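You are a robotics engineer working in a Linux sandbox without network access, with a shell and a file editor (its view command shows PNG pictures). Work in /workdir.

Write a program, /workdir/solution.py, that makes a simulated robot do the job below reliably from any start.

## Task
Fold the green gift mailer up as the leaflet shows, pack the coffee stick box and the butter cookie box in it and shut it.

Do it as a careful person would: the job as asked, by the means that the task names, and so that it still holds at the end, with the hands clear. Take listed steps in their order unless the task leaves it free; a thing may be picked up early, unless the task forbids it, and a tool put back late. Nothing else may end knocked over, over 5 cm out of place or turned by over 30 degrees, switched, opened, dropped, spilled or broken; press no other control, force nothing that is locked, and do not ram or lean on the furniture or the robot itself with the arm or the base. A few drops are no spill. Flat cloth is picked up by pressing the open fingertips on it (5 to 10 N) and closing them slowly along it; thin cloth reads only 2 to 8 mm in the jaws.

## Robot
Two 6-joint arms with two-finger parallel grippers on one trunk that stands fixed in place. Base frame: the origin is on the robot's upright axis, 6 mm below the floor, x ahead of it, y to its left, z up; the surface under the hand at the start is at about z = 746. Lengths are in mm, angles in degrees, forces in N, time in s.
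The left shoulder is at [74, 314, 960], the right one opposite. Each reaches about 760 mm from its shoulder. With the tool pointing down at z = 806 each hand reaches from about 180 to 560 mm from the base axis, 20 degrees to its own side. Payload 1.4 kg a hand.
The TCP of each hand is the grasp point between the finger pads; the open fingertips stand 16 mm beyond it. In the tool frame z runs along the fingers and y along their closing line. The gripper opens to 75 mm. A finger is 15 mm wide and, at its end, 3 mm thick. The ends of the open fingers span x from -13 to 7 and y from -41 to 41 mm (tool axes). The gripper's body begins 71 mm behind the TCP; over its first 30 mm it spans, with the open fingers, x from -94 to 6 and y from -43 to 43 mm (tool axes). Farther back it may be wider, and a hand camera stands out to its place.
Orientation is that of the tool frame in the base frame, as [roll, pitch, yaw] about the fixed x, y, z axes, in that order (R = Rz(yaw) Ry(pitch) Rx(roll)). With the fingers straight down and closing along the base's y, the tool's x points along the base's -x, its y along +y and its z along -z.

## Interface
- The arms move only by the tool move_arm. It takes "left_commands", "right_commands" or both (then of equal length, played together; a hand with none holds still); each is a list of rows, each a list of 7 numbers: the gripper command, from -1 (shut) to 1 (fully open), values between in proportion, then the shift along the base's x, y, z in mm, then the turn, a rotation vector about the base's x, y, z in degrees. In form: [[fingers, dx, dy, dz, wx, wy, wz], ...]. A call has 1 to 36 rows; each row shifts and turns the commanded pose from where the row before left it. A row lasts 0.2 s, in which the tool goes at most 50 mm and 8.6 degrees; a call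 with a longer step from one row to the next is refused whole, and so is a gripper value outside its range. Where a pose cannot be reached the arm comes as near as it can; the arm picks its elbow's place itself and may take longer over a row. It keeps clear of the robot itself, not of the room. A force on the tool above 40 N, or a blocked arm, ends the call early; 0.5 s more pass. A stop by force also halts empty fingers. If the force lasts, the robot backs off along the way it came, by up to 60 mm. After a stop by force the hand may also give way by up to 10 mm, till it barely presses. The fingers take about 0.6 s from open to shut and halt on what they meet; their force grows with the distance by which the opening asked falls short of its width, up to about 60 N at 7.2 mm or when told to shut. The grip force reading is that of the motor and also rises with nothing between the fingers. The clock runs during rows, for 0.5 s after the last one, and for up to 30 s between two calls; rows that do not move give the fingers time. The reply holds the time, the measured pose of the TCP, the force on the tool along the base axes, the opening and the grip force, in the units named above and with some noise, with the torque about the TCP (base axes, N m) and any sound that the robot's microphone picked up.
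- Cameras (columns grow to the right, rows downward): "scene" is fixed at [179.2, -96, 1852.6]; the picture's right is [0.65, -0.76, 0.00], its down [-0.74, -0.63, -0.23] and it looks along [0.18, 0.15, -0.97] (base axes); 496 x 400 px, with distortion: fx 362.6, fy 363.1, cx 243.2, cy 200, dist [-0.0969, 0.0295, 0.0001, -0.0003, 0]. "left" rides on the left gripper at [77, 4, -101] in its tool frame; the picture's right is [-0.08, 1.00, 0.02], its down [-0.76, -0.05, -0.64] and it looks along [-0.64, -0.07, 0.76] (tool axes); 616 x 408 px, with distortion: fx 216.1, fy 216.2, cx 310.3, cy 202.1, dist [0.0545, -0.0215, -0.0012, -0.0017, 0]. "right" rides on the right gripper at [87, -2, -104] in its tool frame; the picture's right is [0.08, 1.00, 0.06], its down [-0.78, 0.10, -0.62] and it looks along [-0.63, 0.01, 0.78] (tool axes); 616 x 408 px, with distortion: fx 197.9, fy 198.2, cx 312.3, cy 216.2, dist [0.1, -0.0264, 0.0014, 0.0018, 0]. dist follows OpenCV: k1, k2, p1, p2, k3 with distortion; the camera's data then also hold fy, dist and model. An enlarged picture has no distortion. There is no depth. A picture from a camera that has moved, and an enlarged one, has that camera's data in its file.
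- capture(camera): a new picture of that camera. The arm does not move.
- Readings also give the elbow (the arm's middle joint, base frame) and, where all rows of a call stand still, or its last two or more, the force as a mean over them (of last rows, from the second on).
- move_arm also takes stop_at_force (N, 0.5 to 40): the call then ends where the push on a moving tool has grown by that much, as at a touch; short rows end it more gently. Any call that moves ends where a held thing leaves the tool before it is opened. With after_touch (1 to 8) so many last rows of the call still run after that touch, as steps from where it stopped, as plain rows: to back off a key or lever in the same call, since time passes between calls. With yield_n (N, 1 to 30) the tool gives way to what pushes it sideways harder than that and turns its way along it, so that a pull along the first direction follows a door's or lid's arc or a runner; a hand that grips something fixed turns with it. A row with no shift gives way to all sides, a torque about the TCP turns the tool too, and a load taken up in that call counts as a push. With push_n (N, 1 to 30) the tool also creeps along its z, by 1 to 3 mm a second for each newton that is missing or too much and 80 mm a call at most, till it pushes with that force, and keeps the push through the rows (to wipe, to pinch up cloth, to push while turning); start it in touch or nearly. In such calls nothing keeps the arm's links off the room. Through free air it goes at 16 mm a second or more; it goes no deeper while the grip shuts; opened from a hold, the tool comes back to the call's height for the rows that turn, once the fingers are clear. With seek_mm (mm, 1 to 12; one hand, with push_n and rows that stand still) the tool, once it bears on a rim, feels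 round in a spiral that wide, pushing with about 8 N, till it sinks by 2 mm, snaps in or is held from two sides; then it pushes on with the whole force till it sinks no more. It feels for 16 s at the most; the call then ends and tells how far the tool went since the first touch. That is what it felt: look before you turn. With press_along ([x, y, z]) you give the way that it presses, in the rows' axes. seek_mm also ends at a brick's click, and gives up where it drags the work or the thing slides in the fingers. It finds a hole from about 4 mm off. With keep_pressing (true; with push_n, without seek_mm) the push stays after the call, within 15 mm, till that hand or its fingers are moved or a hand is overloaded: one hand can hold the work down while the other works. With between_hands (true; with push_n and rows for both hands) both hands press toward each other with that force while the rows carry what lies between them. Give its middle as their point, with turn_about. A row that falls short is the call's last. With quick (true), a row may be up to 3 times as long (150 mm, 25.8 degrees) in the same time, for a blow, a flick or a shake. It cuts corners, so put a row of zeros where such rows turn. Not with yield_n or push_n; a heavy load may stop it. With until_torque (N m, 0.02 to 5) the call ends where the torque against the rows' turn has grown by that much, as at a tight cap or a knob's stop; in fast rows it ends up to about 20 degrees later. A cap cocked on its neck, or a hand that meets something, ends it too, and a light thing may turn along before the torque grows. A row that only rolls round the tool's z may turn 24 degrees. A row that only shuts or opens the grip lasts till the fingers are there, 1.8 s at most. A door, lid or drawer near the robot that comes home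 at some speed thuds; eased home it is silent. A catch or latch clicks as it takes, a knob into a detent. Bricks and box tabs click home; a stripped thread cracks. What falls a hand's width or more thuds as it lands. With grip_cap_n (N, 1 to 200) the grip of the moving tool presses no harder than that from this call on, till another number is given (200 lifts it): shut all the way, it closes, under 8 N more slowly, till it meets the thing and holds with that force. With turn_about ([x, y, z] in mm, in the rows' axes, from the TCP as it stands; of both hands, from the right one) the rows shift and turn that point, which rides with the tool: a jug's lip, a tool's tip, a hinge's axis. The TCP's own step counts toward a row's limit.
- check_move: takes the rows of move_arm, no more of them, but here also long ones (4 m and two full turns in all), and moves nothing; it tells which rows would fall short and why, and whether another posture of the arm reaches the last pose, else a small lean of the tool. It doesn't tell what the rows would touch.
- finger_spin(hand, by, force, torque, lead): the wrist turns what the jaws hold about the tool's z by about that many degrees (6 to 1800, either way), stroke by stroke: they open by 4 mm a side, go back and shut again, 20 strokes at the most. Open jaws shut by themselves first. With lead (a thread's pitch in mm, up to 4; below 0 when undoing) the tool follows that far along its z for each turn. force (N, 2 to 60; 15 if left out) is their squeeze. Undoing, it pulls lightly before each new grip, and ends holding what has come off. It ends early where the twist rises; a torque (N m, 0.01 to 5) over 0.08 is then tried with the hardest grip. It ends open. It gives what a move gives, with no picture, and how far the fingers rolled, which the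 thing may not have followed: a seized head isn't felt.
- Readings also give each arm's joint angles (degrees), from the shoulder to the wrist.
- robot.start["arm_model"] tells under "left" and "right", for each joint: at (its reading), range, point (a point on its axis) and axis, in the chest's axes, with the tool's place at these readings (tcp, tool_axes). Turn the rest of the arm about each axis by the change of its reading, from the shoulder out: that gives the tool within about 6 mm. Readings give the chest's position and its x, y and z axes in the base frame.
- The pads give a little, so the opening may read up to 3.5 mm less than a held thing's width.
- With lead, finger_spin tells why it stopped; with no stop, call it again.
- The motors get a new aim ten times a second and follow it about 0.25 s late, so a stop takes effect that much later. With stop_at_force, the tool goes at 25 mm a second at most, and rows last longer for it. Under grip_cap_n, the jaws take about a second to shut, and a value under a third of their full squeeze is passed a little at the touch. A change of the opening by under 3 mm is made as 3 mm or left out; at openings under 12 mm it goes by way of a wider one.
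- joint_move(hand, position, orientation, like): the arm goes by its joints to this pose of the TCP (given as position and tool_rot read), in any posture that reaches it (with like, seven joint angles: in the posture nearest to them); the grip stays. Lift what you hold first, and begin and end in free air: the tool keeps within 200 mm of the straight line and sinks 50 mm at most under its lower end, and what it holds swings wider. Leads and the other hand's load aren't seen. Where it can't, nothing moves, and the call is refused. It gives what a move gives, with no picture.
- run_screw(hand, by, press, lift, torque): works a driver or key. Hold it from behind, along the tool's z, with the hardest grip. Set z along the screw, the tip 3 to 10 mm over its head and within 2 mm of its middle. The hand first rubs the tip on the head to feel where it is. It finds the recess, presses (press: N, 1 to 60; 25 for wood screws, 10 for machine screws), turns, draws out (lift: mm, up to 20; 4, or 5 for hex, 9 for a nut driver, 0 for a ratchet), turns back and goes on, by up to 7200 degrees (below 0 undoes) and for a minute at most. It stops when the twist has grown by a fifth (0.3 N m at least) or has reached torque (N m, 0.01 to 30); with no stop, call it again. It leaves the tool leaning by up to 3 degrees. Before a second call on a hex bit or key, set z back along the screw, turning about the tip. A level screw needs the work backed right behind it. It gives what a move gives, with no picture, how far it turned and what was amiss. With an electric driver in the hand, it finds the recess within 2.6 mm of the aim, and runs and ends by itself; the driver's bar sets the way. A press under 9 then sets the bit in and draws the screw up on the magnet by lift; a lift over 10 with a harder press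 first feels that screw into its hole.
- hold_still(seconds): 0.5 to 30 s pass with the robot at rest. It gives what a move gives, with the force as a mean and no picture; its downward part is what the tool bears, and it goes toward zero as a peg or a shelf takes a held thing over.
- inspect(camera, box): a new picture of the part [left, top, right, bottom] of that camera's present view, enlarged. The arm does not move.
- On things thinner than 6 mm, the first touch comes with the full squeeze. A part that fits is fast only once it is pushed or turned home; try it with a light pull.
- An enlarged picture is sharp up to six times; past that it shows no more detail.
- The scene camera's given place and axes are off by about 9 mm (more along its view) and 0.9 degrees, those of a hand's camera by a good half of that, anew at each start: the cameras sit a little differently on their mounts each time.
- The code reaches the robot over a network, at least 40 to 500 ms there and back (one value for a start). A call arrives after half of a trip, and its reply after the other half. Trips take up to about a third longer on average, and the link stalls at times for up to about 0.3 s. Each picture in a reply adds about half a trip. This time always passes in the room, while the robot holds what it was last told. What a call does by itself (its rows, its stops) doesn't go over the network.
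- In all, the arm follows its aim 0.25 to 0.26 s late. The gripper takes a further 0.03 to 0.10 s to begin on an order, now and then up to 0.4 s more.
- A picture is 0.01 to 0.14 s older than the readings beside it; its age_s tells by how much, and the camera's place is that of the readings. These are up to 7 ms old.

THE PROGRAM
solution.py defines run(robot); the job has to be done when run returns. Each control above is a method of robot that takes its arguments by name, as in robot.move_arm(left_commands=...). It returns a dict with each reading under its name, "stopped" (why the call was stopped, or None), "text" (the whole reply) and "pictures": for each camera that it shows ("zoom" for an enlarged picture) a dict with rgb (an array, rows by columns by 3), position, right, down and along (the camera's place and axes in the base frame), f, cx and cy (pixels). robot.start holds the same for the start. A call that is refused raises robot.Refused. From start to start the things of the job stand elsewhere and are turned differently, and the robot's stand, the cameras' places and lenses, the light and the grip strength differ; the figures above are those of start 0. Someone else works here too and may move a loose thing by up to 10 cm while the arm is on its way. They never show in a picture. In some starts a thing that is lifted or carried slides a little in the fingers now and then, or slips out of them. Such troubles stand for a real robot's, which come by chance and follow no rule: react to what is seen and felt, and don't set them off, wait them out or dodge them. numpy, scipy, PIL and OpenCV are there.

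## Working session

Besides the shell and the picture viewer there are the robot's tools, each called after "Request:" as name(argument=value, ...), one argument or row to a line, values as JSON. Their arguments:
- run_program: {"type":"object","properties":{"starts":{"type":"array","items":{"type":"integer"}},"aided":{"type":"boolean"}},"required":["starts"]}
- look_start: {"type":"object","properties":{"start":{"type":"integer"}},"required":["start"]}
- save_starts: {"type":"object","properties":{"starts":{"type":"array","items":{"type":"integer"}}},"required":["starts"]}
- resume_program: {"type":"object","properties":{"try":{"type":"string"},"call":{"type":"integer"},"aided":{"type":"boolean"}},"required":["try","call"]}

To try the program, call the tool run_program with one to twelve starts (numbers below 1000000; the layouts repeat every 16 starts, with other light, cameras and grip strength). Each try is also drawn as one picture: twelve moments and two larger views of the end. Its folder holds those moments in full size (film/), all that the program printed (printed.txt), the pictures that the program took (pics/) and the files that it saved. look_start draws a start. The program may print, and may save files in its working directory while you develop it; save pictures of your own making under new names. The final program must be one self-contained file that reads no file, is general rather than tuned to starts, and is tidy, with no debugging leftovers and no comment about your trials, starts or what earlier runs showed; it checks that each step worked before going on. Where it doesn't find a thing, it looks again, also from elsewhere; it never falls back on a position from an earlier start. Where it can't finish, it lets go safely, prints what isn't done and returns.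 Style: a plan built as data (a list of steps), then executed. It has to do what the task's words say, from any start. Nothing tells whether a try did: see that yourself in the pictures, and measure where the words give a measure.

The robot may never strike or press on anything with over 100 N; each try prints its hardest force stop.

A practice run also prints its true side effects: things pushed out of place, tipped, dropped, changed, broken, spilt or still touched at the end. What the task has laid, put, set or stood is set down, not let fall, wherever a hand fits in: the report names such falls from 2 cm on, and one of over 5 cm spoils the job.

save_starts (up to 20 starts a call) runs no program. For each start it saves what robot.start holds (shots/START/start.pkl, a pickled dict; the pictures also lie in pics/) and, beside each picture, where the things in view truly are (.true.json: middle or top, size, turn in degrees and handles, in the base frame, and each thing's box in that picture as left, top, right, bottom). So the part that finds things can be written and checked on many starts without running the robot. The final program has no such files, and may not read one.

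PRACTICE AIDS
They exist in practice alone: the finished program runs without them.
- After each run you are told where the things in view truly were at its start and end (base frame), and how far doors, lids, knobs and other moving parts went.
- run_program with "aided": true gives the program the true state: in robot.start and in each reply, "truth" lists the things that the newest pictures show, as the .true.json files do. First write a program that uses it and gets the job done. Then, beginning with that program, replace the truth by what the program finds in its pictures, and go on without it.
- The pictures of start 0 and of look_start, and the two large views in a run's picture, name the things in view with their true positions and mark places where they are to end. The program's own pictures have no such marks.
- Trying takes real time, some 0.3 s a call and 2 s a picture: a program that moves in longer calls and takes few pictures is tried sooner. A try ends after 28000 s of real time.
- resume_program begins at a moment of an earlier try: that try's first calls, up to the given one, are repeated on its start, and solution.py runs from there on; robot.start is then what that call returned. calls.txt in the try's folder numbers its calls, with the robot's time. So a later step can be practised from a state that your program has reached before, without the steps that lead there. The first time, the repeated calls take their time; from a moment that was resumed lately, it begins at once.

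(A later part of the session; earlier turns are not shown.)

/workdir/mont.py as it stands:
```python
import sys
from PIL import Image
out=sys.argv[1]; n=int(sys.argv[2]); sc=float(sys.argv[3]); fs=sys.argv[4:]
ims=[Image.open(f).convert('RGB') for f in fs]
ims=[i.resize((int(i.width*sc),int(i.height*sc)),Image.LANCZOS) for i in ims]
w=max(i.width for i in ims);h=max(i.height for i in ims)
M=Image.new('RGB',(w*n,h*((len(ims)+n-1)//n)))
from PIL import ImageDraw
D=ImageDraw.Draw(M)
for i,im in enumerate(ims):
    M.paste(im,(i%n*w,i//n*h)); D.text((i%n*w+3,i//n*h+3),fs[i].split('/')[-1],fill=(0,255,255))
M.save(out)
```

Request:
run_program(
  starts=[15],
)

```text
start 15: the program ran to its end; ended at 48 s after 49 calls; force stops 0; side effects: none; picture: runs/003_start15/film.png
truly, at the start (base frame, mm): green gift mailer middle [372.0, 36.0, 750.0], turned -97.0 degrees; coffee stick box middle [484.0, 309.0, 758.0], turned -63.0 degrees; green gift mailer inside top [376.0, 35.0, 752.0], turned -97.0 degrees; butter cookie box middle [377.0, -385.0, 758.0], turned -45.0 degrees; green gift mailer right wall top middle [353.0, -118.0, 750.0], turned to 0.0 degrees (shut 90.0, open 0.0); green gift mailer right outer wall middle [357.0, -83.0, 750.0], turned to -0.0 degrees (shut 90.0, open 0.0); green gift mailer right front ear middle [275.0, -62.0, 750.0], turned to -0.0 degrees (shut 90.0, open 0.0); green gift mailer right inner wall middle [349.0, -152.0, 750.0], turned to 0.0 degrees (shut 90.0, open 0.0); green gift mailer right back ear middle [442.0, -83.0, 750.0], turned to 0.0 degrees (shut 90.0, open 0.0); green gift mailer front wall middle [287.0, 46.0, 750.0], turned to 0.0 degrees (shut 90.0, open 0.0); green gift mailer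 back wall middle [457.0, 25.0, 750.0], turned to -0.0 degrees (shut 90.0, open 0.0); green gift mailer right lid wing middle [528.0, -84.0, 750.0], turned to 0.0 degrees (shut 90.0, open 0.0); green gift mailer left front ear middle [302.0, 154.0, 750.0], turned to -0.0 degrees (shut 90.0, open 0.0); green gift mailer lid middle [540.0, 15.0, 750.0], turned to -0.0 degrees (shut 90.0, open 0.0); green gift mailer left outer wall middle [386.0, 155.0, 750.0], turned to -0.0 degrees (shut 90.0, open 0.0); green gift mailer left inner wall middle [395.0, 223.0, 750.0], turned to 0.0 degrees (shut 90.0, open 0.0)
truly, at the end (base frame, mm): green gift mailer middle [372.0, 36.0, 750.0], turned -97.0 degrees; coffee stick box middle [484.0, 309.0, 758.0], turned -63.0 degrees; green gift mailer inside top [376.0, 35.0, 752.0], turned -97.0 degrees; butter cookie box middle [377.0, -385.0, 758.0], turned -45.0 degrees; red station plug middle [383.0, -509.0, 754.0], turned 80.0 degrees; green gift mailer right inner wall middle [349.0, -152.0, 750.0], turned to 0.0 degrees (shut 90.0, open 0.0); yellow station plug middle [377.0, -543.0, 754.0], turned 80.0 degrees; green gift mailer right wall top middle [353.0, -118.0, 750.0], turned to 0.0 degrees (shut 90.0, open 0.0); purple station plug middle [370.0, -578.0, 754.0], turned 80.0 degrees; green gift mailer right outer wall middle [357.0, -83.0, 750.0], turned to -0.0 degrees (shut 90.0, open 0.0); green gift mailer left inner wall middle [395.0, 223.0, 750.0], turned to 0.0 degrees (shut 90.0, open 0.0); green station plug middle [542.0, 410.0, 755.0], turned -99.0 degrees; green gift mailer right front ear middle [275.0, -62.0, 750.0], turned to -0.0 degrees (shut 90.0, open 0.0); green gift mailer right back ear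 middle [442.0, -83.0, 750.0], turned to 0.0 degrees (shut 90.0, open 0.0); green gift mailer left wall top middle [391.0, 189.0, 750.0], turned to 0.0 degrees (shut 90.0, open 0.0); green gift mailer left front ear middle [302.0, 154.0, 750.0], turned to -0.0 degrees (shut 90.0, open 0.0)
truly, parts that move: green gift mailer right wall top turns from 90 (shut) to 0 (open) degrees: 0 at the start, 0 to 0 on the way, 0 at the end; green gift mailer right outer wall turns from 90 (shut) to 0 (open) degrees: -0 at the start, -0 to -0 on the way, -0 at the end; green gift mailer right front ear turns from 90 (shut) to 0 (open) degrees: -0 at the start, -0 to -0 on the way, -0 at the end; green gift mailer right inner wall turns from 90 (shut) to 0 (open) degrees: 0 at the start, 0 to 0 on the way, 0 at the end; green gift mailer right back ear turns from 90 (shut) to 0 (open) degrees: 0 at the start, 0 to 0 on the way, 0 at the end; green gift mailer front wall turns from 90 (shut) to 0 (open) degrees: 0 at the start, 0 to 0 on the way, 0 at the end; green gift mailer back wall turns from 90 (shut) to 0 (open) degrees: -0 at the start, -0 to -0 on the way, -0 at the end; green gift mailer right lid wing turns from 90 (shut) to 0 (open) degrees: 0 at the start, 0 to 0 on the way, 0 at the end
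8
(0, 0, 1) 30.3 [312.5, -346.9, 961.4] [-179.5, -1.0, 180.0] [1.6, 1.4, 0.4] [-8.6, 7.0, 0.0, 101.5, 72.3, 90.7, -8.7] 15.2
(0, 0, 1) 31.1 [312.8, -346.6, 961.3] [-179.5, -0.9, -179.9] [0.4, -0.5, -0.5] [-8.5, 7.0, 0.0, 101.5, 72.3, 90.7, -8.6] 15.5
(0, 1, 0) 31.9 [312.3, -345.5, 961.5] [-179.5, -1.0, -179.8] [-2.4, -0.5, -0.7] [-8.3, 7.0, 0.0, 101.5, 72.4, 90.7, -8.6] 15.9
(0, 1, 0) 32.6 [312.1, -345.2, 961.7] [-179.5, -1.0, -179.8] [0.4, -0.1, -0.5] [-8.3, 7.0, 0.0, 101.5, 72.4, 90.7, -8.5] 16.2
(0, 1, 0) 33.4 [312.4, -344.9, 961.8] [-179.5, -1.0, -179.7] [-0.7, -0.3, 0.0] [-8.2, 7.0, 0.0, 101.5, 72.4, 90.7, -8.5] 16.8
(0, 1, 0) 34.2 [312.5, -343.9, 961.9] [-179.5, -1.0, -179.7] [0.0, 0.0, -0.6] [-8.0, 7.0, 0.0, 101.5, 72.4, 90.6, -8.3] 17.1
(0, 1, 0) 35.0 [312.9, -342.8, 961.7] [-179.5, -1.0, -179.7] [0.9, -1.0, -0.1] [-7.8, 7.0, 0.0, 101.5, 72.4, 90.6, -8.1] 17.5
(0, 1, 0) 35.8 [312.9, -341.4, 961.6] [-179.5, -1.0, -179.7] [0.9, 0.0, 0.6] [-7.6, 7.0, 0.0, 101.5, 72.4, 90.6, -7.9] 17.9
(0, 1, 0) 36.5 [313.0, -340.5, 962.4] [-179.5, -0.8, -179.7] [-0.6, 0.2, 0.2] [-7.4, 6.8, 0.0, 101.5, 72.4, 90.6, -7.7] 18.2
(0, 1, 0) 37.3 [313.1, -339.6, 962.5] [-179.5, -0.8, -179.7] [0.5, 0.6, 0.5] [-7.2, 6.8, 0.0, 101.5, 72.4, 90.6, -7.6] 18.6
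{'stopped': None, 'text': 'right hand would fall short: row 1 (row 1: joint 4 at its end (1 is at the shoulder); short by 252.0 mm and 0.0 degrees; no clear posture reaches the last pose from here)', 'right hand would fall short': 'row 1 (row 1: joint 4 at its end (1 is at the shoulder); short by 252.0 mm and 0.0 degrees; no clear posture reaches the last pose from here)', 'pictures': {}}
time: 47.9
left_position: [260.1, 469.2, 959.7]
left_tool_rot: [179.4, -0.5, -180.0]
left_contact_force: [-0.2, 0.4, 0.1]
left_mean force: [0.0, 0.01, -0.04]
left_ft_torque: [-0.01, -0.01, 0.03]
left_opening: 74.9
left_gripper_force: 0.0
left_joint angles: [-34.4, 5.7, 0.0, 103.3, 71.1, 90.7, -34.4]
left_elbow: [98.0, 325.9, 1222.9]
right_position: [313.1, -339.6, 962.5]
right_tool_rot: [-179.5, -0.8, -179.7]
right_contact_force: [0.6, -0.6, -0.1]
right_mean force: [0.75, -0.37, 0.01]
right_ft_torque: [-0.05, 0.04, -0.01]
right_opening: 74.9
right_gripper_force: 0.1
right_joint angles: [-7.2, 6.8, 0.0, 101.5, 72.4, 90.6, -7.6]
right_elbow: [111.1, -306.0, 1222.1]
chest position: [-0.0, 0.1, 960.1]
chest axes: [[1.0, 0.0, 0.0], [0.0, 1.0, 0.0], [0.0, 0.0, 1.0]] 22.911234855651855
taken ['stopped', 'text', 'taken', 'pictures'] 23.7861008644104
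```

```bash
cd /workdir; d=$(ls -d runs/* | tail -1); cat $d/printed.txt; ls $d/pics
```

```text
time: 1.8
left_position: [260.1, 469.2, 959.7]
left_tool_rot: [179.4, -0.5, -180.0]
left_contact_force: [-0.1, -0.6, -0.6]
left_ft_torque: [0.02, 0.0, 0.0]
left_opening: 74.9
left_gripper_force: 0.0
left_joint angles: [-34.3, 5.7, 0.0, 103.3, 71.1, 90.7, -34.4]
left_elbow: [98.0, 325.9, 1222.9]
right_position: [312.5, -347.8, 959.5]
right_tool_rot: [-179.4, -0.7, 179.9]
right_contact_force: [-1.4, -0.5, -1.2]
right_ft_torque: [-0.04, 0.02, -0.05]
right_opening: 74.9
right_gripper_force: 0.0
right_joint angles: [-8.8, 6.9, 0.0, 102.1, 71.6, 90.7, -8.7]
right_elbow: [111.0, -307.9, 1222.1]
right joints allow a turn about the tool's z of: [130.0, -110.0]
chest position: [-0.0, 0.1, 960.1]
chest axes: [[1.0, 0.0, 0.0], [0.0, 1.0, 0.0], [0.0, 0.0, 1.0]] [] ['stopped', 'text', 'time', 'left_position', 'left_tool_rot', 'left_contact_force', 'left_ft_torque', 'left_opening', 'left_gripper_force', 'left_joint angles', 'left_elbow', 'right_position', 'right_tool_rot', 'right_contact_force', 'right_ft_torque', 'right_opening', 'right_gripper_force', 'right_joint angles', 'right_elbow', "right joints allow a turn about the tool's z of", 'chest position', 'chest axes', 'pictures'] 0.8517251014709473
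2.9 [312.5, -347.7, 959.5] [-179.4, -0.7, 179.9] [-0.3, 0.2, -0.7] 1.3289721012115479
3.8 [312.5, -347.7, 959.5] [-179.4, -0.7, 179.9] [-1.7, 0.6, -1.0] 1.771827220916748
4.8 [312.5, -347.7, 959.5] [-179.4, -0.7, 179.9] [-1.0, 0.1, -0.4] 2.2276854515075684
(1, 0, 0) 5.6 [314.5, -346.9, 959.7] [-179.4, -0.7, -179.9] [-4.4, -0.3, -2.4] [-8.6, 7.2, 0.0, 101.6, 71.7, 90.7, -8.6] 2.6
(1, 0, 0) 6.3 [315.9, -347.3, 959.9] [-179.4, -0.6, 180.0] [-1.6, 1.0, 0.0] [-8.6, 7.5, 0.0, 101.3, 71.7, 90.7, -8.6] 3.2
(1, 0, 0) 7.1 [317.4, -347.6, 960.0] [-179.4, -0.6, -179.9] [-1.4, 1.1, -0.3] [-8.6, 7.8, 0.0, 101.0, 71.7, 90.7, -8.7] 3.5
(1, 0, 0) 7.9 [318.0, -347.4, 959.8] [-179.4, -0.5, -179.9] [-0.7, 0.0, -0.8] [-8.6, 7.9, 0.0, 100.8, 71.7, 90.7, -8.6] 3.9
(1, 0, 0) 8.6 [319.5, -347.5, 959.9] [-179.4, -0.5, -179.9] [-2.8, -0.2, -1.3] [-8.6, 8.2, 0.0, 100.5, 71.8, 90.7, -8.6] 4.2
(1, 0, 0) 9.4 [320.3, -347.9, 959.8] [-179.4, -0.5, -179.9] [-1.9, -0.2, -1.1] [-8.6, 8.3, 0.0, 100.3, 71.8, 90.7, -8.7] 4.6
(-1, 0, 0) 10.2 [320.4, -346.9, 960.0] [-179.4, -0.4, -179.8] [1.4, -0.8, 0.0] [-8.4, 8.3, 0.0, 100.3, 71.7, 90.7, -8.6] 5.0
(-1, 0, 0) 11.0 [319.9, -347.0, 959.6] [-179.4, -0.5, -179.8] [-1.1, -1.1, -1.2] [-8.4, 8.3, 0.0, 100.4, 71.7, 90.7, -8.6] 5.3
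(-1, 0, 0) 11.8 [318.9, -347.0, 958.9] [-179.4, -0.7, -179.8] [1.2, -0.9, 0.0] [-8.4, 8.2, 0.0, 100.7, 71.7, 90.7, -8.6] 5.9
(-1, 0, 0) 12.5 [317.9, -347.5, 959.6] [-179.4, -0.6, -179.9] [4.0, -0.1, 0.9] [-8.6, 7.9, 0.0, 100.8, 71.8, 90.7, -8.7] 6.3
(-1, 0, 0) 13.3 [318.1, -347.1, 959.4] [-179.4, -0.6, -179.9] [1.7, -0.4, -0.1] [-8.5, 8.0, 0.0, 100.8, 71.7, 90.7, -8.6] 6.6
(-1, 0, 0) 14.1 [315.7, -347.0, 958.8] [-179.5, -0.8, -179.9] [1.6, 0.6, 0.5] [-8.5, 7.7, 0.0, 101.3, 71.7, 90.7, -8.6] 7.0
(-1, 0, 0) 14.9 [315.3, -347.1, 958.9] [-179.4, -0.8, -179.9] [1.5, 0.9, -0.1] [-8.5, 7.6, 0.0, 101.4, 71.7, 90.7, -8.6] 7.4
(-1, 0, 0) 15.6 [314.1, -347.1, 958.3] [-179.5, -0.9, -179.9] [2.2, 0.1, 1.4] [-8.6, 7.4, 0.0, 101.7, 71.6, 90.7, -8.6] 7.7
(0, 0, -1) 16.4 [312.6, -346.5, 957.8] [-179.5, -0.9, -179.9] [1.8, -0.1, 0.3] [-8.5, 7.2, 0.0, 102.2, 71.5, 90.7, -8.6] 8.1
(0, 0, -1) 17.2 [312.6, -346.5, 957.7] [-179.5, -1.0, -179.9] [1.3, -0.4, 0.2] [-8.5, 7.2, 0.0, 102.2, 71.6, 90.7, -8.6] 8.6
(0, 0, -1) 17.9 [312.5, -346.1, 956.7] [-179.5, -1.0, -179.9] [0.8, 0.1, 0.3] [-8.5, 7.2, 0.0, 102.5, 71.3, 90.7, -8.6] 9.0
(0, 0, -1) 18.7 [312.8, -346.2, 956.6] [-179.5, -1.0, -179.9] [1.4, 0.3, 0.9] [-8.5, 7.2, 0.0, 102.5, 71.2, 90.7, -8.6] 9.4
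(0, 0, -1) 19.5 [312.8, -347.1, 955.0] [-179.5, -0.8, 180.0] [3.3, 0.0, 0.7] [-8.6, 7.1, 0.0, 102.8, 70.8, 90.7, -8.7] 9.7
(0, 0, -1) 20.3 [312.4, -346.8, 953.9] [-179.5, -0.9, 180.0] [-0.6, 0.9, 0.6] [-8.6, 7.2, 0.0, 103.0, 70.6, 90.7, -8.6] 10.1
(0, 0, -1) 21.1 [312.9, -346.4, 953.4] [-179.5, -0.8, -179.9] [1.3, 0.0, 0.8] [-8.5, 7.2, 0.0, 103.1, 70.4, 90.7, -8.6] 10.5
(0, 0, -1) 21.8 [312.6, -346.2, 952.8] [-179.5, -0.9, -179.8] [1.0, -0.2, 0.5] [-8.5, 7.2, 0.0, 103.3, 70.3, 90.7, -8.6] 10.8
(0, 0, 1) 22.6 [312.5, -346.0, 953.0] [-179.5, -0.9, -179.8] [1.0, -0.3, 0.1] [-8.4, 7.1, 0.0, 103.3, 70.4, 90.7, -8.6] 11.4
(0, 0, 1) 23.4 [312.5, -346.1, 952.9] [-179.5, -0.9, -179.8] [1.2, -0.5, 0.2] [-8.4, 7.2, 0.0, 103.3, 70.3, 90.7, -8.6] 11.7
(0, 0, 1) 24.2 [311.7, -346.5, 953.2] [-179.5, -1.0, -179.9] [1.1, -0.1, -1.2] [-8.6, 7.1, 0.0, 103.3, 70.5, 90.7, -8.6] 12.1
(0, 0, 1) 24.9 [311.2, -346.1, 953.7] [-179.5, -1.0, -179.9] [0.3, -0.1, -1.3] [-8.5, 7.1, 0.0, 103.3, 70.6, 90.7, -8.6] 12.5
(0, 0, 1) 25.7 [312.1, -346.5, 955.3] [-179.5, -1.0, -179.9] [-3.4, 0.8, -1.9] [-8.5, 7.1, 0.0, 102.9, 71.0, 90.7, -8.6] 12.8
(0, 0, 1) 26.5 [312.4, -346.3, 955.2] [-179.5, -0.9, -179.9] [-0.1, 0.7, -0.1] [-8.5, 7.1, 0.0, 102.9, 70.9, 90.7, -8.6] 13.2
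(0, 0, 1) 27.2 [312.5, -346.3, 957.0] [-179.5, -0.9, -179.9] [-0.4, 0.0, -0.7] [-8.5, 7.1, 0.0, 102.5, 71.2, 90.7, -8.6] 13.5
(0, 0, 1) 28.0 [313.5, -346.2, 958.7] [-179.4, -0.7, -179.9] [0.0, 0.1, -1.3] [-8.5, 7.1, 0.0, 102.0, 71.5, 90.7, -8.6] 14.1
(0, 0, 1) 28.8 [313.3, -346.0, 959.2] [-179.4, -0.8, -179.8] [0.3, -0.2, -1.0] [-8.4, 7.1, 0.0, 101.9, 71.7, 90.7, -8.6] 14.4
(0, 0, 1) 29.6 [312.3, -346.6, 960.2] [-179.5, -1.0, -179.9] [0.4, -0.2, -1.1] [-8.5, 7.0, 0.0, 101.8, 72.0, 90.7, -8.6] 14.8
(0, 0, 1) 30.3 [312.5, -346.9, 961.4] [-179.5, -1.0, 180.0] [1.6, 1.4, 0.4] [-8.6, 7.0, 0.0, 101.5, 72.3, 90.7, -8.7] 15.2
(0, 0, 1) 31.1 [312.8, -346.6, 961.3] [-179.5, -0.9, -179.9] [0.4, -0.5, -0.5] [-8.5, 7.0, 0.0, 101.5, 72.3, 90.7, -8.6] 15.5
(0, 1, 0) 31.9 [312.3, -345.5, 961.5] [-179.5, -1.0, -179.8] [-2.4, -0.5, -0.7] [-8.3, 7.0, 0.0, 101.5, 72.4, 90.7, -8.6] 15.9
(0, 1, 0) 32.6 [312.1, -345.2, 961.7] [-179.5, -1.0, -179.8] [0.4, -0.1, -0.5] [-8.3, 7.0, 0.0, 101.5, 72.4, 90.7, -8.5] 16.2
(0, 1, 0) 33.4 [312.4, -344.9, 961.8] [-179.5, -1.0, -179.7] [-0.7, -0.3, 0.0] [-8.2, 7.0, 0.0, 101.5, 72.4, 90.7, -8.5] 16.8
(0, 1, 0) 34.2 [312.5, -343.9, 961.9] [-179.5, -1.0, -179.7] [0.0, 0.0, -0.6] [-8.0, 7.0, 0.0, 101.5, 72.4, 90.6, -8.3] 17.1
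(0, 1, 0) 35.0 [312.9, -342.8, 961.7] [-179.5, -1.0, -179.7] [0.9, -1.0, -0.1] [-7.8, 7.0, 0.0, 101.5, 72.4, 90.6, -8.1] 17.5
(0, 1, 0) 35.8 [312.9, -341.4, 961.6] [-179.5, -1.0, -179.7] [0.9, 0.0, 0.6] [-7.6, 7.0, 0.0, 101.5, 72.4, 90.6, -7.9] 17.9
(0, 1, 0) 36.5 [313.0, -340.5, 962.4] [-179.5, -0.8, -179.7] [-0.6, 0.2, 0.2] [-7.4, 6.8, 0.0, 101.5, 72.4, 90.6, -7.7] 18.2
(0, 1, 0) 37.3 [313.1, -339.6, 962.5] [-179.5, -0.8, -179.7] [0.5, 0.6, 0.5] [-7.2, 6.8, 0.0, 101.5, 72.4, 90.6, -7.6] 18.6
{'stopped': None, 'text': 'right hand would fall short: row 1 (row 1: joint 4 at its end (1 is at the shoulder); short by 252.0 mm and 0.0 degrees; no clear posture reaches the last pose from here)', 'right hand would fall short': 'row 1 (row 1: joint 4 at its end (1 is at the shoulder); short by 252.0 mm and 0.0 degrees; no clear posture reaches the last pose from here)', 'pictures': {}}
time: 47.9
left_position: [260.1, 469.2, 959.7]
left_tool_rot: [179.4, -0.5, -180.0]
left_contact_force: [-0.2, 0.4, 0.1]
left_mean force: [0.0, 0.01, -0.04]
left_ft_torque: [-0.01, -0.01, 0.03]
left_opening: 74.9
left_gripper_force: 0.0
left_joint angles: [-34.4, 5.7, 0.0, 103.3, 71.1, 90.7, -34.4]
left_elbow: [98.0, 325.9, 1222.9]
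right_position: [313.1, -339.6, 962.5]
right_tool_rot: [-179.5, -0.8, -179.7]
right_contact_force: [0.6, -0.6, -0.1]
right_mean force: [0.75, -0.37, 0.01]
right_ft_torque: [-0.05, 0.04, -0.01]
right_opening: 74.9
right_gripper_force: 0.1
right_joint angles: [-7.2, 6.8, 0.0, 101.5, 72.4, 90.6, -7.6]
right_elbow: [111.1, -306.0, 1222.1]
chest position: [-0.0, 0.1, 960.1]
chest axes: [[1.0, 0.0, 0.0], [0.0, 1.0, 0.0], [0.0, 0.0, 1.0]] 22.911234855651855
taken ['stopped', 'text', 'taken', 'pictures'] 23.7861008644104
000_left.json
000_left.png
000_right.json
000_right.png
000_scene.json
000_scene.png
056_right.json
056_right.png
```

```bash
mkdir -p /workdir/dev; cd /workdir
cat > dev/base.py <<'E'
import math
import numpy as np
import cv2
from scipy.spatial.transform import Rotation as Rot

SIDES = ("left", "right")
X, Y, Z = np.eye(3)


def vec(*v):
    return np.array(v, float)


def unit(v):
    v = np.asarray(v, float)
    return v / np.linalg.norm(v)


def cross(a, b):
    return np.array([a[1] * b[2] - a[2] * b[1], a[2] * b[0] - a[0] * b[2], a[0] * b[1] - a[1] * b[0]])


def turn(v):
    """Rotation matrix of a rotation vector in degrees."""
    return cv2.Rodrigues(np.radians(np.asarray(v, float)))[0]


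def turn_of(R):
    """Rotation vector, in degrees, of a rotation matrix."""
    return np.degrees(Rot.from_matrix(R).as_rotvec())


def pose(R=None, p=(0, 0, 0)):
    T = np.eye(4)
    if R is not None:
        T[:3, :3] = R
    T[:3, 3] = p
    return T


def inv(T):
    return pose(T[:3, :3].T, -T[:3, :3].T @ T[:3, 3])


def apply(T, points):
    return np.asarray(points, float) @ T[:3, :3].T + T[:3, 3]


def about(point, axis, degrees):
    """The motion that turns about an axis through a point."""
    R = turn(np.asarray(axis, float) * degrees)
    return pose(R, np.asarray(point, float) - R @ np.asarray(point, float))


def axes(z, x):
    """Tool axes with the fingers along z and the camera's side toward x."""
    z = unit(z)
    x = unit(np.asarray(x, float) - z * np.dot(x, z))
    return np.column_stack([x, cross(z, x), z])


class Chain:
    """Forward and inverse kinematics of one arm."""
    USED = [0, 1, 3, 4, 5, 6]

    def __init__(self, start, side):
        model = start["arm_model"][side]
        self.chest = pose(np.array(start["chest axes"], float).T, start["chest position"])
        self.at = np.array(model["at"])[self.USED]
        self.low, self.high = np.array(model["range"])[self.USED].T
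        self.point = np.array(model["point"])[self.USED]
        self.axis = np.array([unit(model["axis"][i]) for i in self.USED])
        self.tool = pose(Rot.from_matrix(np.array(model["tool_axes"]).T).as_matrix(), model["tcp"])

    def forward(self, q):
        """The tool's pose, and a point on each joint's axis and its direction."""
        T, points, directions = self.chest, [], []
        for point, axis, change in zip(self.point, self.axis, q - self.at):
            points.append(T[:3, :3] @ point + T[:3, 3])
            directions.append(T[:3, :3] @ axis)
            T = T @ about(point, axis, change)
        return T @ self.tool, np.array(points), np.array(directions)

    def jacobian(self, q):
        """The tool's pose and its change (mm, degrees) for a degree of each joint."""
        T, points, directions = self.forward(q)
        return T, np.vstack([np.radians(np.cross(directions, T[:3, 3] - points)).T, directions.T])

    def solve(self, goal, q):
        """Joint angles near q for a pose, and by how much they miss it."""
        weight = vec(1, 1, 1, 3, 3, 3)
        for _ in range(40):
            T, J = self.jacobian(q)
            miss = np.r_[goal[:3, 3] - T[:3, 3], turn_of(goal[:3, :3] @ T[:3, :3].T)] * weight
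            if np.linalg.norm(miss) < 0.05:
                break
            J = J * weight[:, None]
            step = np.linalg.solve(J.T @ J + 0.02 * np.eye(6), J.T @ miss)
            moved = np.clip(q + step * min(1, 25 / np.abs(step).max()), self.low, self.high)
            if np.abs(moved - q).max() < 1e-3:
                break
            q = moved
        return q, np.linalg.norm(miss)
E
cat > dev/simple.py <<'E'

import pickle, time
class Simple:
    def __init__(s, robot):
        s.robot=robot; s.r=robot.start; s.log=[]
        s.cmd={h:s.read(h) for h in SIDES}; s.g={h:1.0 for h in SIDES}
    def read(s,h):
        return pose(Rot.from_euler('xyz',s.r[h+'_tool_rot'],degrees=True).as_matrix(),s.r[h+'_position'])
    def go(s,speed=40,**goals):
        rows={}
        n=1
        D={}
        for h,(T,g) in goals.items():
            if T is None: T=s.cmd[h]
            d=T[:3,3]-s.cmd[h][:3,3]; w=turn_of(T[:3,:3]@s.cmd[h][:3,:3].T)
            D[h]=(d,w); n=max(n,math.ceil(np.linalg.norm(d)/speed),math.ceil(np.linalg.norm(w)/8))
            s.cmd[h]=T
            if g is not None: s.g[h]=g
        k=n
        while k>0:
            m=min(k,36);k-=m
            s.r=s.robot.move_arm(**{h+'_commands':[[s.g[h],*(d/n),*(w/n)]]*m for h,(d,w) in D.items()})
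            if s.r['stopped']: print('STOP',s.r['stopped'])
    def shot(s,cam,box=None,tag=''):
        r=s.robot.capture(camera=cam) if box is None else s.robot.inspect(camera=cam,box=[float(b) for b in box])
        p=list(r['pictures'].values())[0]
        s.log.append(dict(cam=cam,tag=tag,pic=p,read={k:v for k,v in s.r.items() if k not in('pictures','text')},truth=r.get('truth'),cmd=dict(s.cmd)))
    def save(s):
        pickle.dump(s.log,open('log.pkl','wb'))
E
cat > dev/e1.py <<'E'
def run(robot):
    S=Simple(robot)
    sc=robot.start['pictures']['scene']; C=sc['position']
    ch=Chain(robot.start,'right')
    def zoom(P,half,tag):
        d=P-C; z=d@sc['along']; u=sc['cx']+sc['f']*(d@sc['right'])/z; v=sc['cy']+sc['f']*(d@sc['down'])/z
        h=half*sc['f']/z
        S.shot('scene',[max(0,u-h*1.24),max(0,v-h),min(496,u+h*1.24),min(400,v+h)],tag)
    P=vec(400,-150,1000); d=unit(P-C)
    zz=unit(cross(d,Z)); zz=unit(zz*0.7+unit(cross(d,zz))*0.7)
    views={'y':axes(zz,cross(d,zz)),'x':axes(zz,-d),'-x':axes(zz,d)}
    for n,R in views.items():
        T=pose(R,P)
        print(n,ch.solve(T,ch.at))
        for g in (1,-1):
            S.go(right=(T,g)); S.go(right=(None,g))
            Tm=S.read('right')
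            zoom(apply(Tm,[-20,0,-70]),120,f'{n} {g} all'); zoom(apply(Tm,[0,0,-10]),50,f'{n} {g} tip'); S.shot('right',tag=f'{g}')
    S.save()
E
cat dev/base.py dev/simple.py dev/e1.py > solution.py
cat > /tmp/t.py <<'E'
exec(open('/workdir/dev/base.py').read())
import pickle
st=pickle.load(open('/workdir/shots/15/start.pkl','rb'))
ch=Chain(st,'right');C=st['pictures']['scene']['position']
P=vec(400,-150,1000); d=unit(P-C)
zz=unit(cross(d,Z)); zz=unit(zz*0.7+unit(cross(d,zz))*0.7);print(zz)
views={'y':axes(zz,cross(d,zz)),'-y':axes(zz,-cross(d,zz)),'x':axes(zz,-d),'-x':axes(zz,d)}
for n,R in views.items(): print(n,ch.solve(pose(R,P),ch.at))
E
python3 /tmp/t.py
```

```text
[ 0.37200779 -0.69220259 -0.61843818]
y (array([ 39.67908423,  35.53093552,  61.54338559,  88.        ,
       140.38335166,  69.94550614]), np.float64(42.88405595933424))
-y (array([ 47.9921155 ,  28.61100921,  86.1944209 ,  88.        ,
       137.7072037 , -97.97643635]), np.float64(1.7101857700487486))
x (array([ 44.563852  ,  41.57599852,  63.3960131 ,  88.        ,
       138.96484942, -12.81072552]), np.float64(28.89935455285253))
-x (array([ 41.65252299,  19.64562689,  85.69225819,  88.        ,
       140.6122786 , 118.        ]), np.float64(130.236498602605))
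```

```bash
cd /workdir; sed -i 's/P=vec(400,-150,1000)/P=vec(400,-230,900)/; s/views={.*/views={"-y":axes(zz,-cross(d,zz)),"x":axes(zz,-d),"y":axes(zz,cross(d,zz))}/' dev/e1.py /tmp/t.py; python3 /tmp/t.py; cat dev/base.py dev/simple.py dev/e1.py > solution.py
```

```text
[ 0.25943718 -0.787606   -0.55889994]
-y (array([  38.36485296,   32.6250688 ,  107.15337151,   67.28365608,
        141.13364436, -104.35898729]), np.float64(0.005634738186913304))
x (array([ 35.45016889,  42.9246207 ,  89.1721549 ,  71.61976511,
       142.38241012, -18.61656038]), np.float64(0.00025018566749886997))
y (array([ 30.39801638,  35.04350101,  89.17216948,  73.1352594 ,
       144.16211208,  63.45442235]), np.float64(0.04701588363519248))
```

Request:
run_program(
  starts=[15],
)

```text
start 15: the program ran to its end; ended at 16 s after 30 calls; force stops 0; side effects: none; picture: runs/004_start15/film.png
truly, at the start (base frame, mm): green gift mailer middle [372.0, 36.0, 750.0], turned -97.0 degrees; coffee stick box middle [484.0, 309.0, 758.0], turned -63.0 degrees; green gift mailer inside top [376.0, 35.0, 752.0], turned -97.0 degrees; butter cookie box middle [377.0, -385.0, 758.0], turned -45.0 degrees; green gift mailer right wall top middle [353.0, -118.0, 750.0], turned to 0.0 degrees (shut 90.0, open 0.0); green gift mailer right outer wall middle [357.0, -83.0, 750.0], turned to -0.0 degrees (shut 90.0, open 0.0); green gift mailer right front ear middle [275.0, -62.0, 750.0], turned to -0.0 degrees (shut 90.0, open 0.0); green gift mailer right inner wall middle [349.0, -152.0, 750.0], turned to 0.0 degrees (shut 90.0, open 0.0); green gift mailer right back ear middle [442.0, -83.0, 750.0], turned to 0.0 degrees (shut 90.0, open 0.0); green gift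 mailer front wall middle [287.0, 46.0, 750.0], turned to 0.0 degrees (shut 90.0, open 0.0); green gift mailer back wall middle [457.0, 25.0, 750.0], turned to -0.0 degrees (shut 90.0, open 0.0); green gift mailer right lid wing middle [528.0, -84.0, 750.0], turned to 0.0 degrees (shut 90.0, open 0.0); green gift mailer left front ear middle [302.0, 154.0, 750.0], turned to -0.0 degrees (shut 90.0, open 0.0); green gift mailer lid middle [540.0, 15.0, 750.0], turned to -0.0 degrees (shut 90.0, open 0.0); green gift mailer left outer wall middle [386.0, 155.0, 750.0], turned to -0.0 degrees (shut 90.0, open 0.0); green gift mailer left inner wall middle [395.0, 223.0, 750.0], turned to 0.0 degrees (shut 90.0, open 0.0)
truly, at the end (base frame, mm): green gift mailer middle [372.0, 36.0, 750.0], turned -97.0 degrees; coffee stick box middle [484.0, 309.0, 758.0], turned -63.0 degrees; green gift mailer inside top [376.0, 35.0, 752.0], turned -97.0 degrees; butter cookie box middle [377.0, -385.0, 758.0], turned -45.0 degrees; green gift mailer right wall top middle [353.0, -118.0, 750.0], turned to 0.0 degrees (shut 90.0, open 0.0); green gift mailer right inner wall middle [349.0, -152.0, 750.0], turned to 0.0 degrees (shut 90.0, open 0.0); green gift mailer right outer wall middle [357.0, -83.0, 750.0], turned to -0.0 degrees (shut 90.0, open 0.0); green gift mailer right front ear middle [275.0, -62.0, 750.0], turned to -0.0 degrees (shut 90.0, open 0.0); green gift mailer right back ear middle [442.0, -83.0, 750.0], turned to 0.0 degrees (shut 90.0, open 0.0); green gift mailer front wall middle [287.0, 46.0, 750.0], turned to 0.0 degrees (shut 90.0, open 0.0); green gift mailer back wall middle [457.0, 25.0, 750.0], turned to -0.0 degrees (shut 90.0, open 0.0);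 green gift mailer right lid wing middle [528.0, -84.0, 750.0], turned to 0.0 degrees (shut 90.0, open 0.0); green gift mailer lid middle [540.0, 15.0, 750.0], turned to -0.0 degrees (shut 90.0, open 0.0); green gift mailer left front ear middle [302.0, 154.0, 750.0], turned to -0.0 degrees (shut 90.0, open 0.0); green gift mailer left inner wall middle [395.0, 223.0, 750.0], turned to 0.0 degrees (shut 90.0, open 0.0); green gift mailer left outer wall middle [386.0, 155.0, 750.0], turned to -0.0 degrees (shut 90.0, open 0.0)
truly, parts that move: green gift mailer right wall top turns from 90 (shut) to 0 (open) degrees: 0 at the start, 0 to 0 on the way, 0 at the end; green gift mailer right outer wall turns from 90 (shut) to 0 (open) degrees: -0 at the start, -0 to -0 on the way, -0 at the end; green gift mailer right front ear turns from 90 (shut) to 0 (open) degrees: -0 at the start, -0 to -0 on the way, -0 at the end; green gift mailer right inner wall turns from 90 (shut) to 0 (open) degrees: 0 at the start, 0 to 0 on the way, 0 at the end; green gift mailer right back ear turns from 90 (shut) to 0 (open) degrees: 0 at the start, 0 to 0 on the way, 0 at the end; green gift mailer front wall turns from 90 (shut) to 0 (open) degrees: 0 at the start, 0 to 0 on the way, 0 at the end; green gift mailer back wall turns from 90 (shut) to 0 (open) degrees: -0 at the start, -0 to -0 on the way, -0 at the end; green gift mailer right lid wing turns from 90 (shut) to 0 (open) degrees: 0 at the start, 0 to 0 on the way, 0 at the end
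-y (array([  38.36485296,   32.6250688 ,  107.15337151,   67.28365608,
        141.13364436, -104.35898729]), np.float64(0.005634738186913304))
x (array([ 35.45016889,  42.9246207 ,  89.1721549 ,  71.61976511,
       142.38241012, -18.61656038]), np.float64(0.00025018566749886997))
y (array([ 30.39801638,  35.04350101,  89.17216948,  73.1352594 ,
       144.16211208,  63.45442235]), np.float64(0.04701588363519248))
```

```bash
cd /workdir; d=$(ls -d runs/* | tail -1); ls $d $d/pics; python3 mont.py pics/m.png 4 1 $d/pics/*zoom.png
```

```text
runs/004_start15:
calls.txt
film
film.png
log.pkl
pics
printed.txt
solution.py

runs/004_start15/pics:
000_left.json
000_left.png
000_right.json
000_right.png
000_scene.json
000_scene.png
003_zoom.json
003_zoom.png
004_zoom.json
004_zoom.png
005_right.json
005_right.png
008_zoom.json
008_zoom.png
009_zoom.json
009_zoom.png
010_right.json
010_right.png
014_zoom.json
014_zoom.png
015_zoom.json
015_zoom.png
016_right.json
016_right.png
019_zoom.json
019_zoom.png
020_zoom.json
020_zoom.png
021_right.json
021_right.png
025_zoom.json
025_zoom.png
026_zoom.json
026_zoom.png
027_right.json
027_right.png
030_zoom.json
030_zoom.png
031_zoom.json
031_zoom.png
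032_right.json
032_right.png
```

View /workdir/pics/m.png

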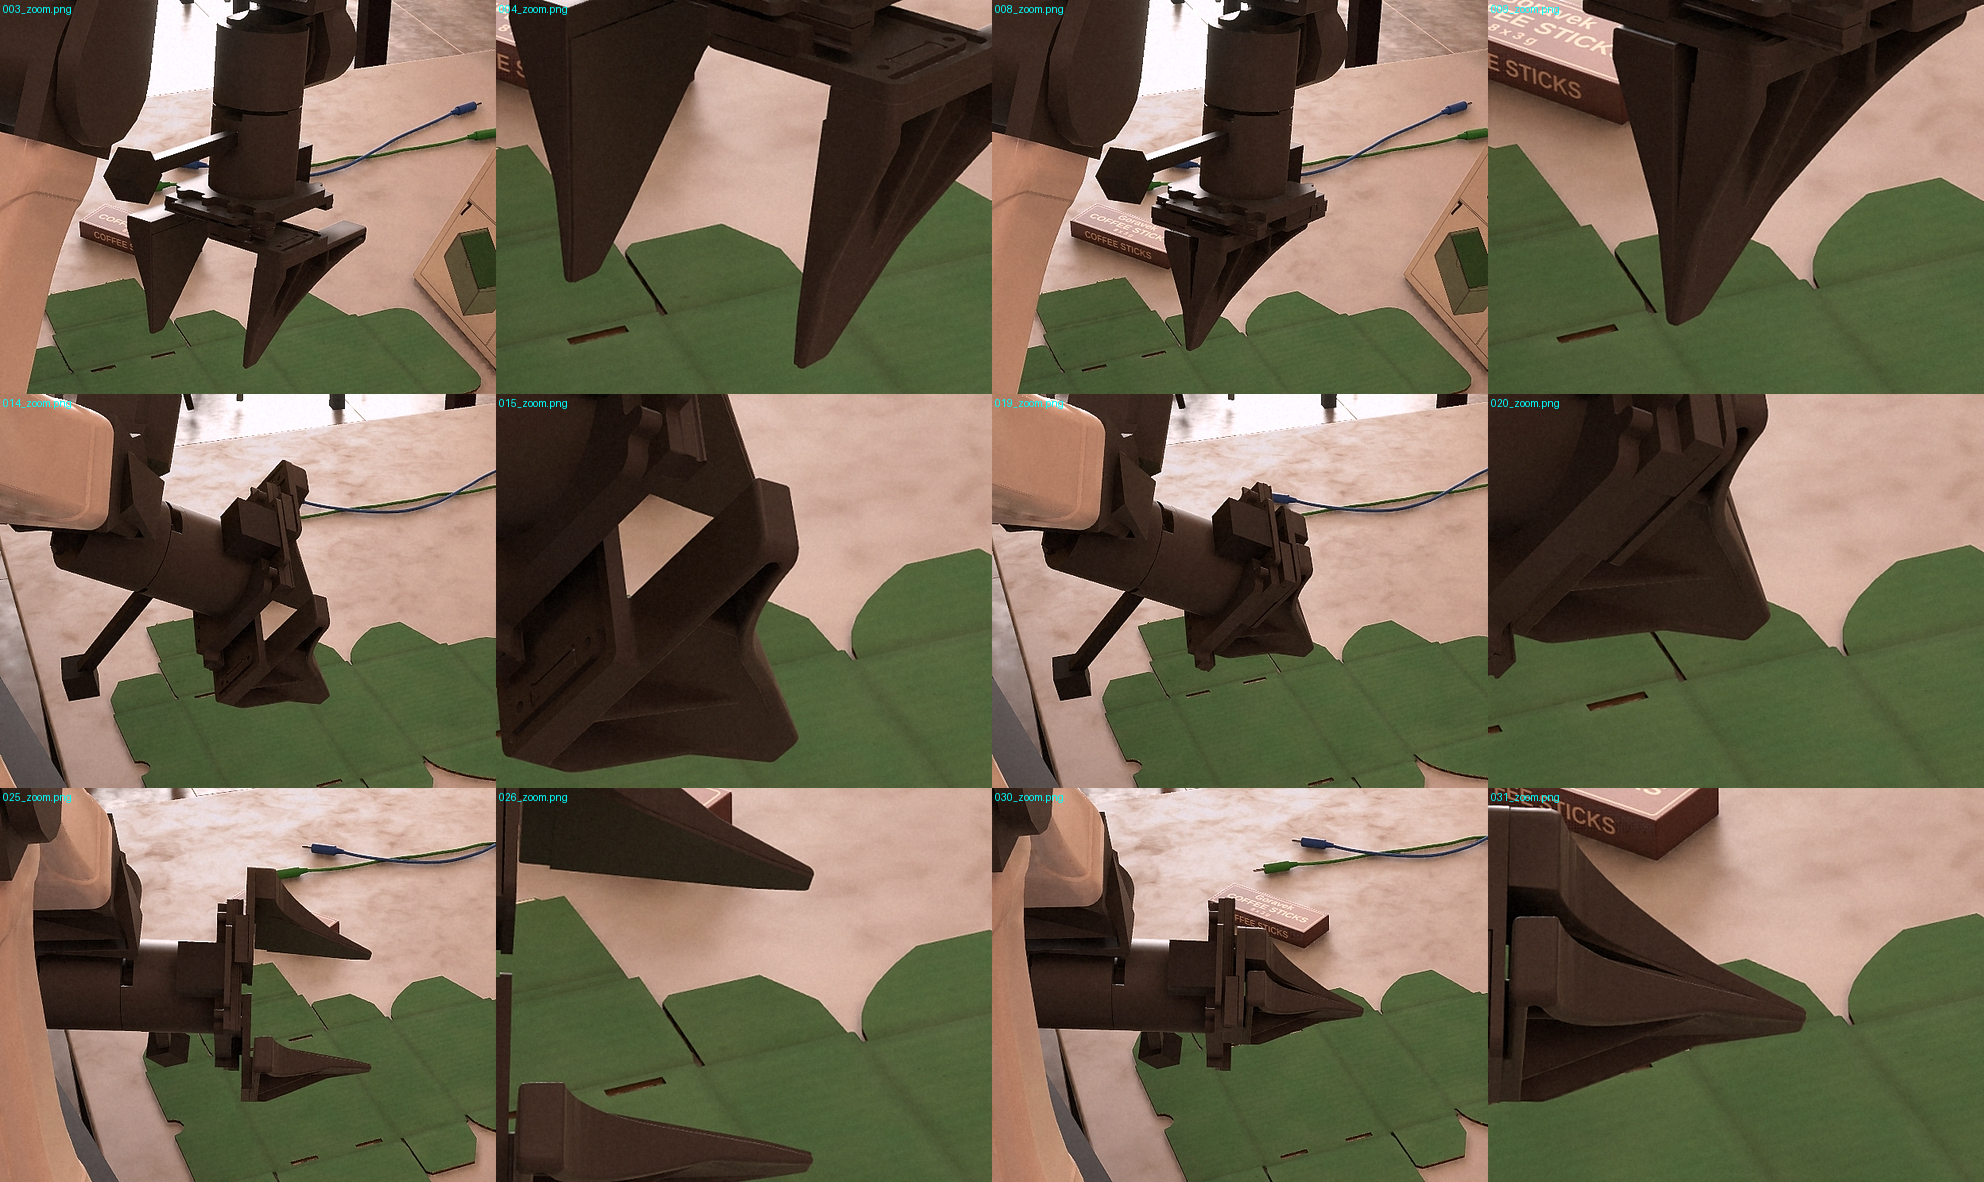

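```bash
cd /workdir; cat runs/004_start15/calls.txt | grep move | cut -c1-200; python3 - <<'E'
import pickle,numpy as np
from scipy.spatial.transform import Rotation as Rot
np.set_printoptions(precision=1,suppress=True)
for e in pickle.load(open('runs/004_start15/log.pkl','rb'))[::3]:
    r=e['read'];c=e['cmd']['right']
    print(e['tag'],r['time'],r['right_position'],r['right_tool_rot'],r['right_joint angles'],c[:3,3],Rot.from_matrix(c[:3,:3]).as_euler('xyz',degrees=True),r['right_opening'])
E
```

```text
1 1.4 s move_arm
2 2.1 s move_arm
6 3.6 s move_arm
7 4.4 s move_arm
11 7.6 s move_arm
12 8.4 s move_arm
16 9.9 s move_arm
17 10.6 s move_arm
21 12.7 s move_arm
22 13.5 s move_arm
26 15.2 s move_arm
27 16.0 s move_arm
-y 1 all 2.1 [328.4, -126.4, 949.0] [-176.2, -12.7, -155.9] [32.7, 33.2, 0.0, 72.3, 87.7, 91.8, 8.4] [ 400. -230.  900.] [132.4 -34.   -8.8] 74.9
-y -1 all 4.4 [328.7, -127.3, 949.1] [-176.2, -12.9, -155.9] [32.6, 33.2, 0.0, 72.3, 87.7, 91.9, 8.3] [ 400. -230.  900.] [132.4 -34.   -8.8] 0.0
x 1 all 8.4 [330.0, -127.0, 949.3] [147.3, 51.3, 131.3] [49.7, -16.6, 0.0, 140.1, 16.6, 136.7, 64.5] [ 400. -230.  900.] [-135.   -37.8 -130.3] 74.9
x -1 all 10.6 [329.8, -127.7, 948.8] [147.3, 51.3, 131.3] [49.6, -16.7, 0.0, 140.2, 16.6, 136.7, 64.5] [ 400. -230.  900.] [-135.   -37.8 -130.3] 0.0
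y 1 all 13.5 [329.2, -127.1, 949.0] [96.6, 49.6, 69.6] [63.2, 1.0, 0.0, 141.7, 19.5, 175.5, 112.3] [ 400. -230.  900.] [-132.4   34.   171.2] 74.6
y -1 all 16.0 [329.1, -130.2, 945.9] [96.6, 50.6, 69.4] [63.0, 1.4, 0.0, 142.1, 19.7, 175.6, 112.3] [ 400. -230.  900.] [-132.4   34.   171.2] 0.0
```

```bash
cd /workdir; cat > dev/simple.py <<'E'

import pickle, time
np.set_printoptions(precision=1,suppress=True,linewidth=200)
STD=('position','tool_rot','contact_force','ft_torque','opening','gripper_force','joint angles','elbow','mean force','axes','z of','time','text','pictures','stopped','truth')
class Simple:
    def __init__(s, robot):
        s.robot=robot; s.r=robot.start; s.log=[]
        s.cmd={h:s.read(h) for h in SIDES}; s.g={h:1.0 for h in SIDES}
        s.ch={h:Chain(robot.start,h) for h in SIDES}
        s.out=open('out.txt','w')
    def say(s,*a): print(*a,file=s.out,flush=True)
    def read(s,h):
        return pose(Rot.from_euler('xyz',s.r[h+'_tool_rot'],degrees=True).as_matrix(),s.r[h+'_position'])
    def q(s,h): return np.array(s.r[h+'_joint angles'])[Chain.USED]
    def play(s,paths,**kw):
        n=len(next(iter(paths.values())))
        for k in range(0,n,36):
            a={}
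            for h,P in paths.items():
                rows=[]
                for T,g in P[k:k+36]:
                    if g is not None: s.g[h]=g
                    rows.append([float(v) for v in (s.g[h],*(T[:3,3]-s.cmd[h][:3,3]),*turn_of(T[:3,:3]@s.cmd[h][:3,:3].T))]); s.cmd[h]=T
                a[h+'_commands']=rows
            s.r=s.robot.move_arm(**a,**kw)
            ex={k:v for k,v in s.r.items() if not k.endswith(STD)}
            if s.r['stopped'] or ex: s.say('NOTE',s.r['stopped'],ex)
            if s.r['stopped']: return False
        return True
    def go(s,speed=40,kw={},**goals):
        n=1;D={}
        for h,(T,g) in goals.items():
            if T is None: T=s.cmd[h]
            d=T[:3,3]-s.cmd[h][:3,3]; w=turn_of(T[:3,:3]@s.cmd[h][:3,:3].T)
            D[h]=(d,w,g); n=max(n,math.ceil(np.linalg.norm(d)/speed),math.ceil(np.linalg.norm(w)/8))
        return s.play({h:[(pose(turn(w*k/n)@s.cmd[h][:3,:3],s.cmd[h][:3,3]+d*k/n),g) for k in range(1,n+1)] for h,(d,w,g) in D.items()},**kw)
    def jgo(s,**goals):
        n=1;D={}
        for h,(T,g) in goals.items():
            q0,_=s.ch[h].solve(s.cmd[h],s.q(h)); q1,m=s.ch[h].solve(T,vec(0,30,100,45,90,0))
            if m>1: s.say('MISS',h,m,q1)
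            q1=np.clip(q1,s.ch[h].low+3,s.ch[h].high-3)
            D[h]=(q0,q1,g)
        while True:
            P={h:[s.ch[h].forward(q0+(q1-q0)*k/n)[0] for k in range(n+1)] for h,(q0,q1,g) in D.items()}
            if all(np.linalg.norm(a[:3,3]-b[:3,3])<45 and np.linalg.norm(turn_of(a[:3,:3]@b[:3,:3].T))<8 for p in P.values() for a,b in zip(p,p[1:])): break
            n+=1
        return s.play({h:[(T,D[h][2]) for T in P[h][1:]] for h in P})
    def shot(s,cam,box=None,tag=''):
        r=s.robot.capture(camera=cam) if box is None else s.robot.inspect(camera=cam,box=[float(b) for b in box])
        p=list(r['pictures'].values())[0]
        s.log.append(dict(cam=cam,tag=tag,pic=p,read={k:v for k,v in s.r.items() if k not in('pictures','text')},truth=r.get('truth'),cmd=dict(s.cmd)))
        return s.log[-1]
    def zoom(s,P,half,tag=''):
        sc=s.robot.start['pictures']['scene']; C=sc['position']
        d=P-C; z=d@sc['along']; u=sc['cx']+sc['f']*(d@sc['right'])/z; v=sc['cy']+sc['f']*(d@sc['down'])/z
        h=half*sc['f']/z
        return s.shot('scene',[max(0,u-h*1.24),max(0,v-h),min(496,u+h*1.24),min(400,v+h)],tag)
    def save(s):
        pickle.dump(s.log,open('log.pkl','wb'))
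E
sed -i 's/S.go(right=(T,g));/S.jgo(right=(T,g));/; /print(n/d' dev/e1.py
cat >> dev/e1.py <<'E'
    S.jgo(right=(pose(axes(-Z,-X),[250,-480,900]),1))
    S.shot('scene')
    S.go(right=(pose(axes(-Z,-X),[250,-480,1150]),1))
    S.say(S.r['text'])
    S.go(right=(None,1))
    S.say(S.read('right'))
E
cat dev/base.py dev/simple.py dev/e1.py > solution.py
```

```text
(no output)
```

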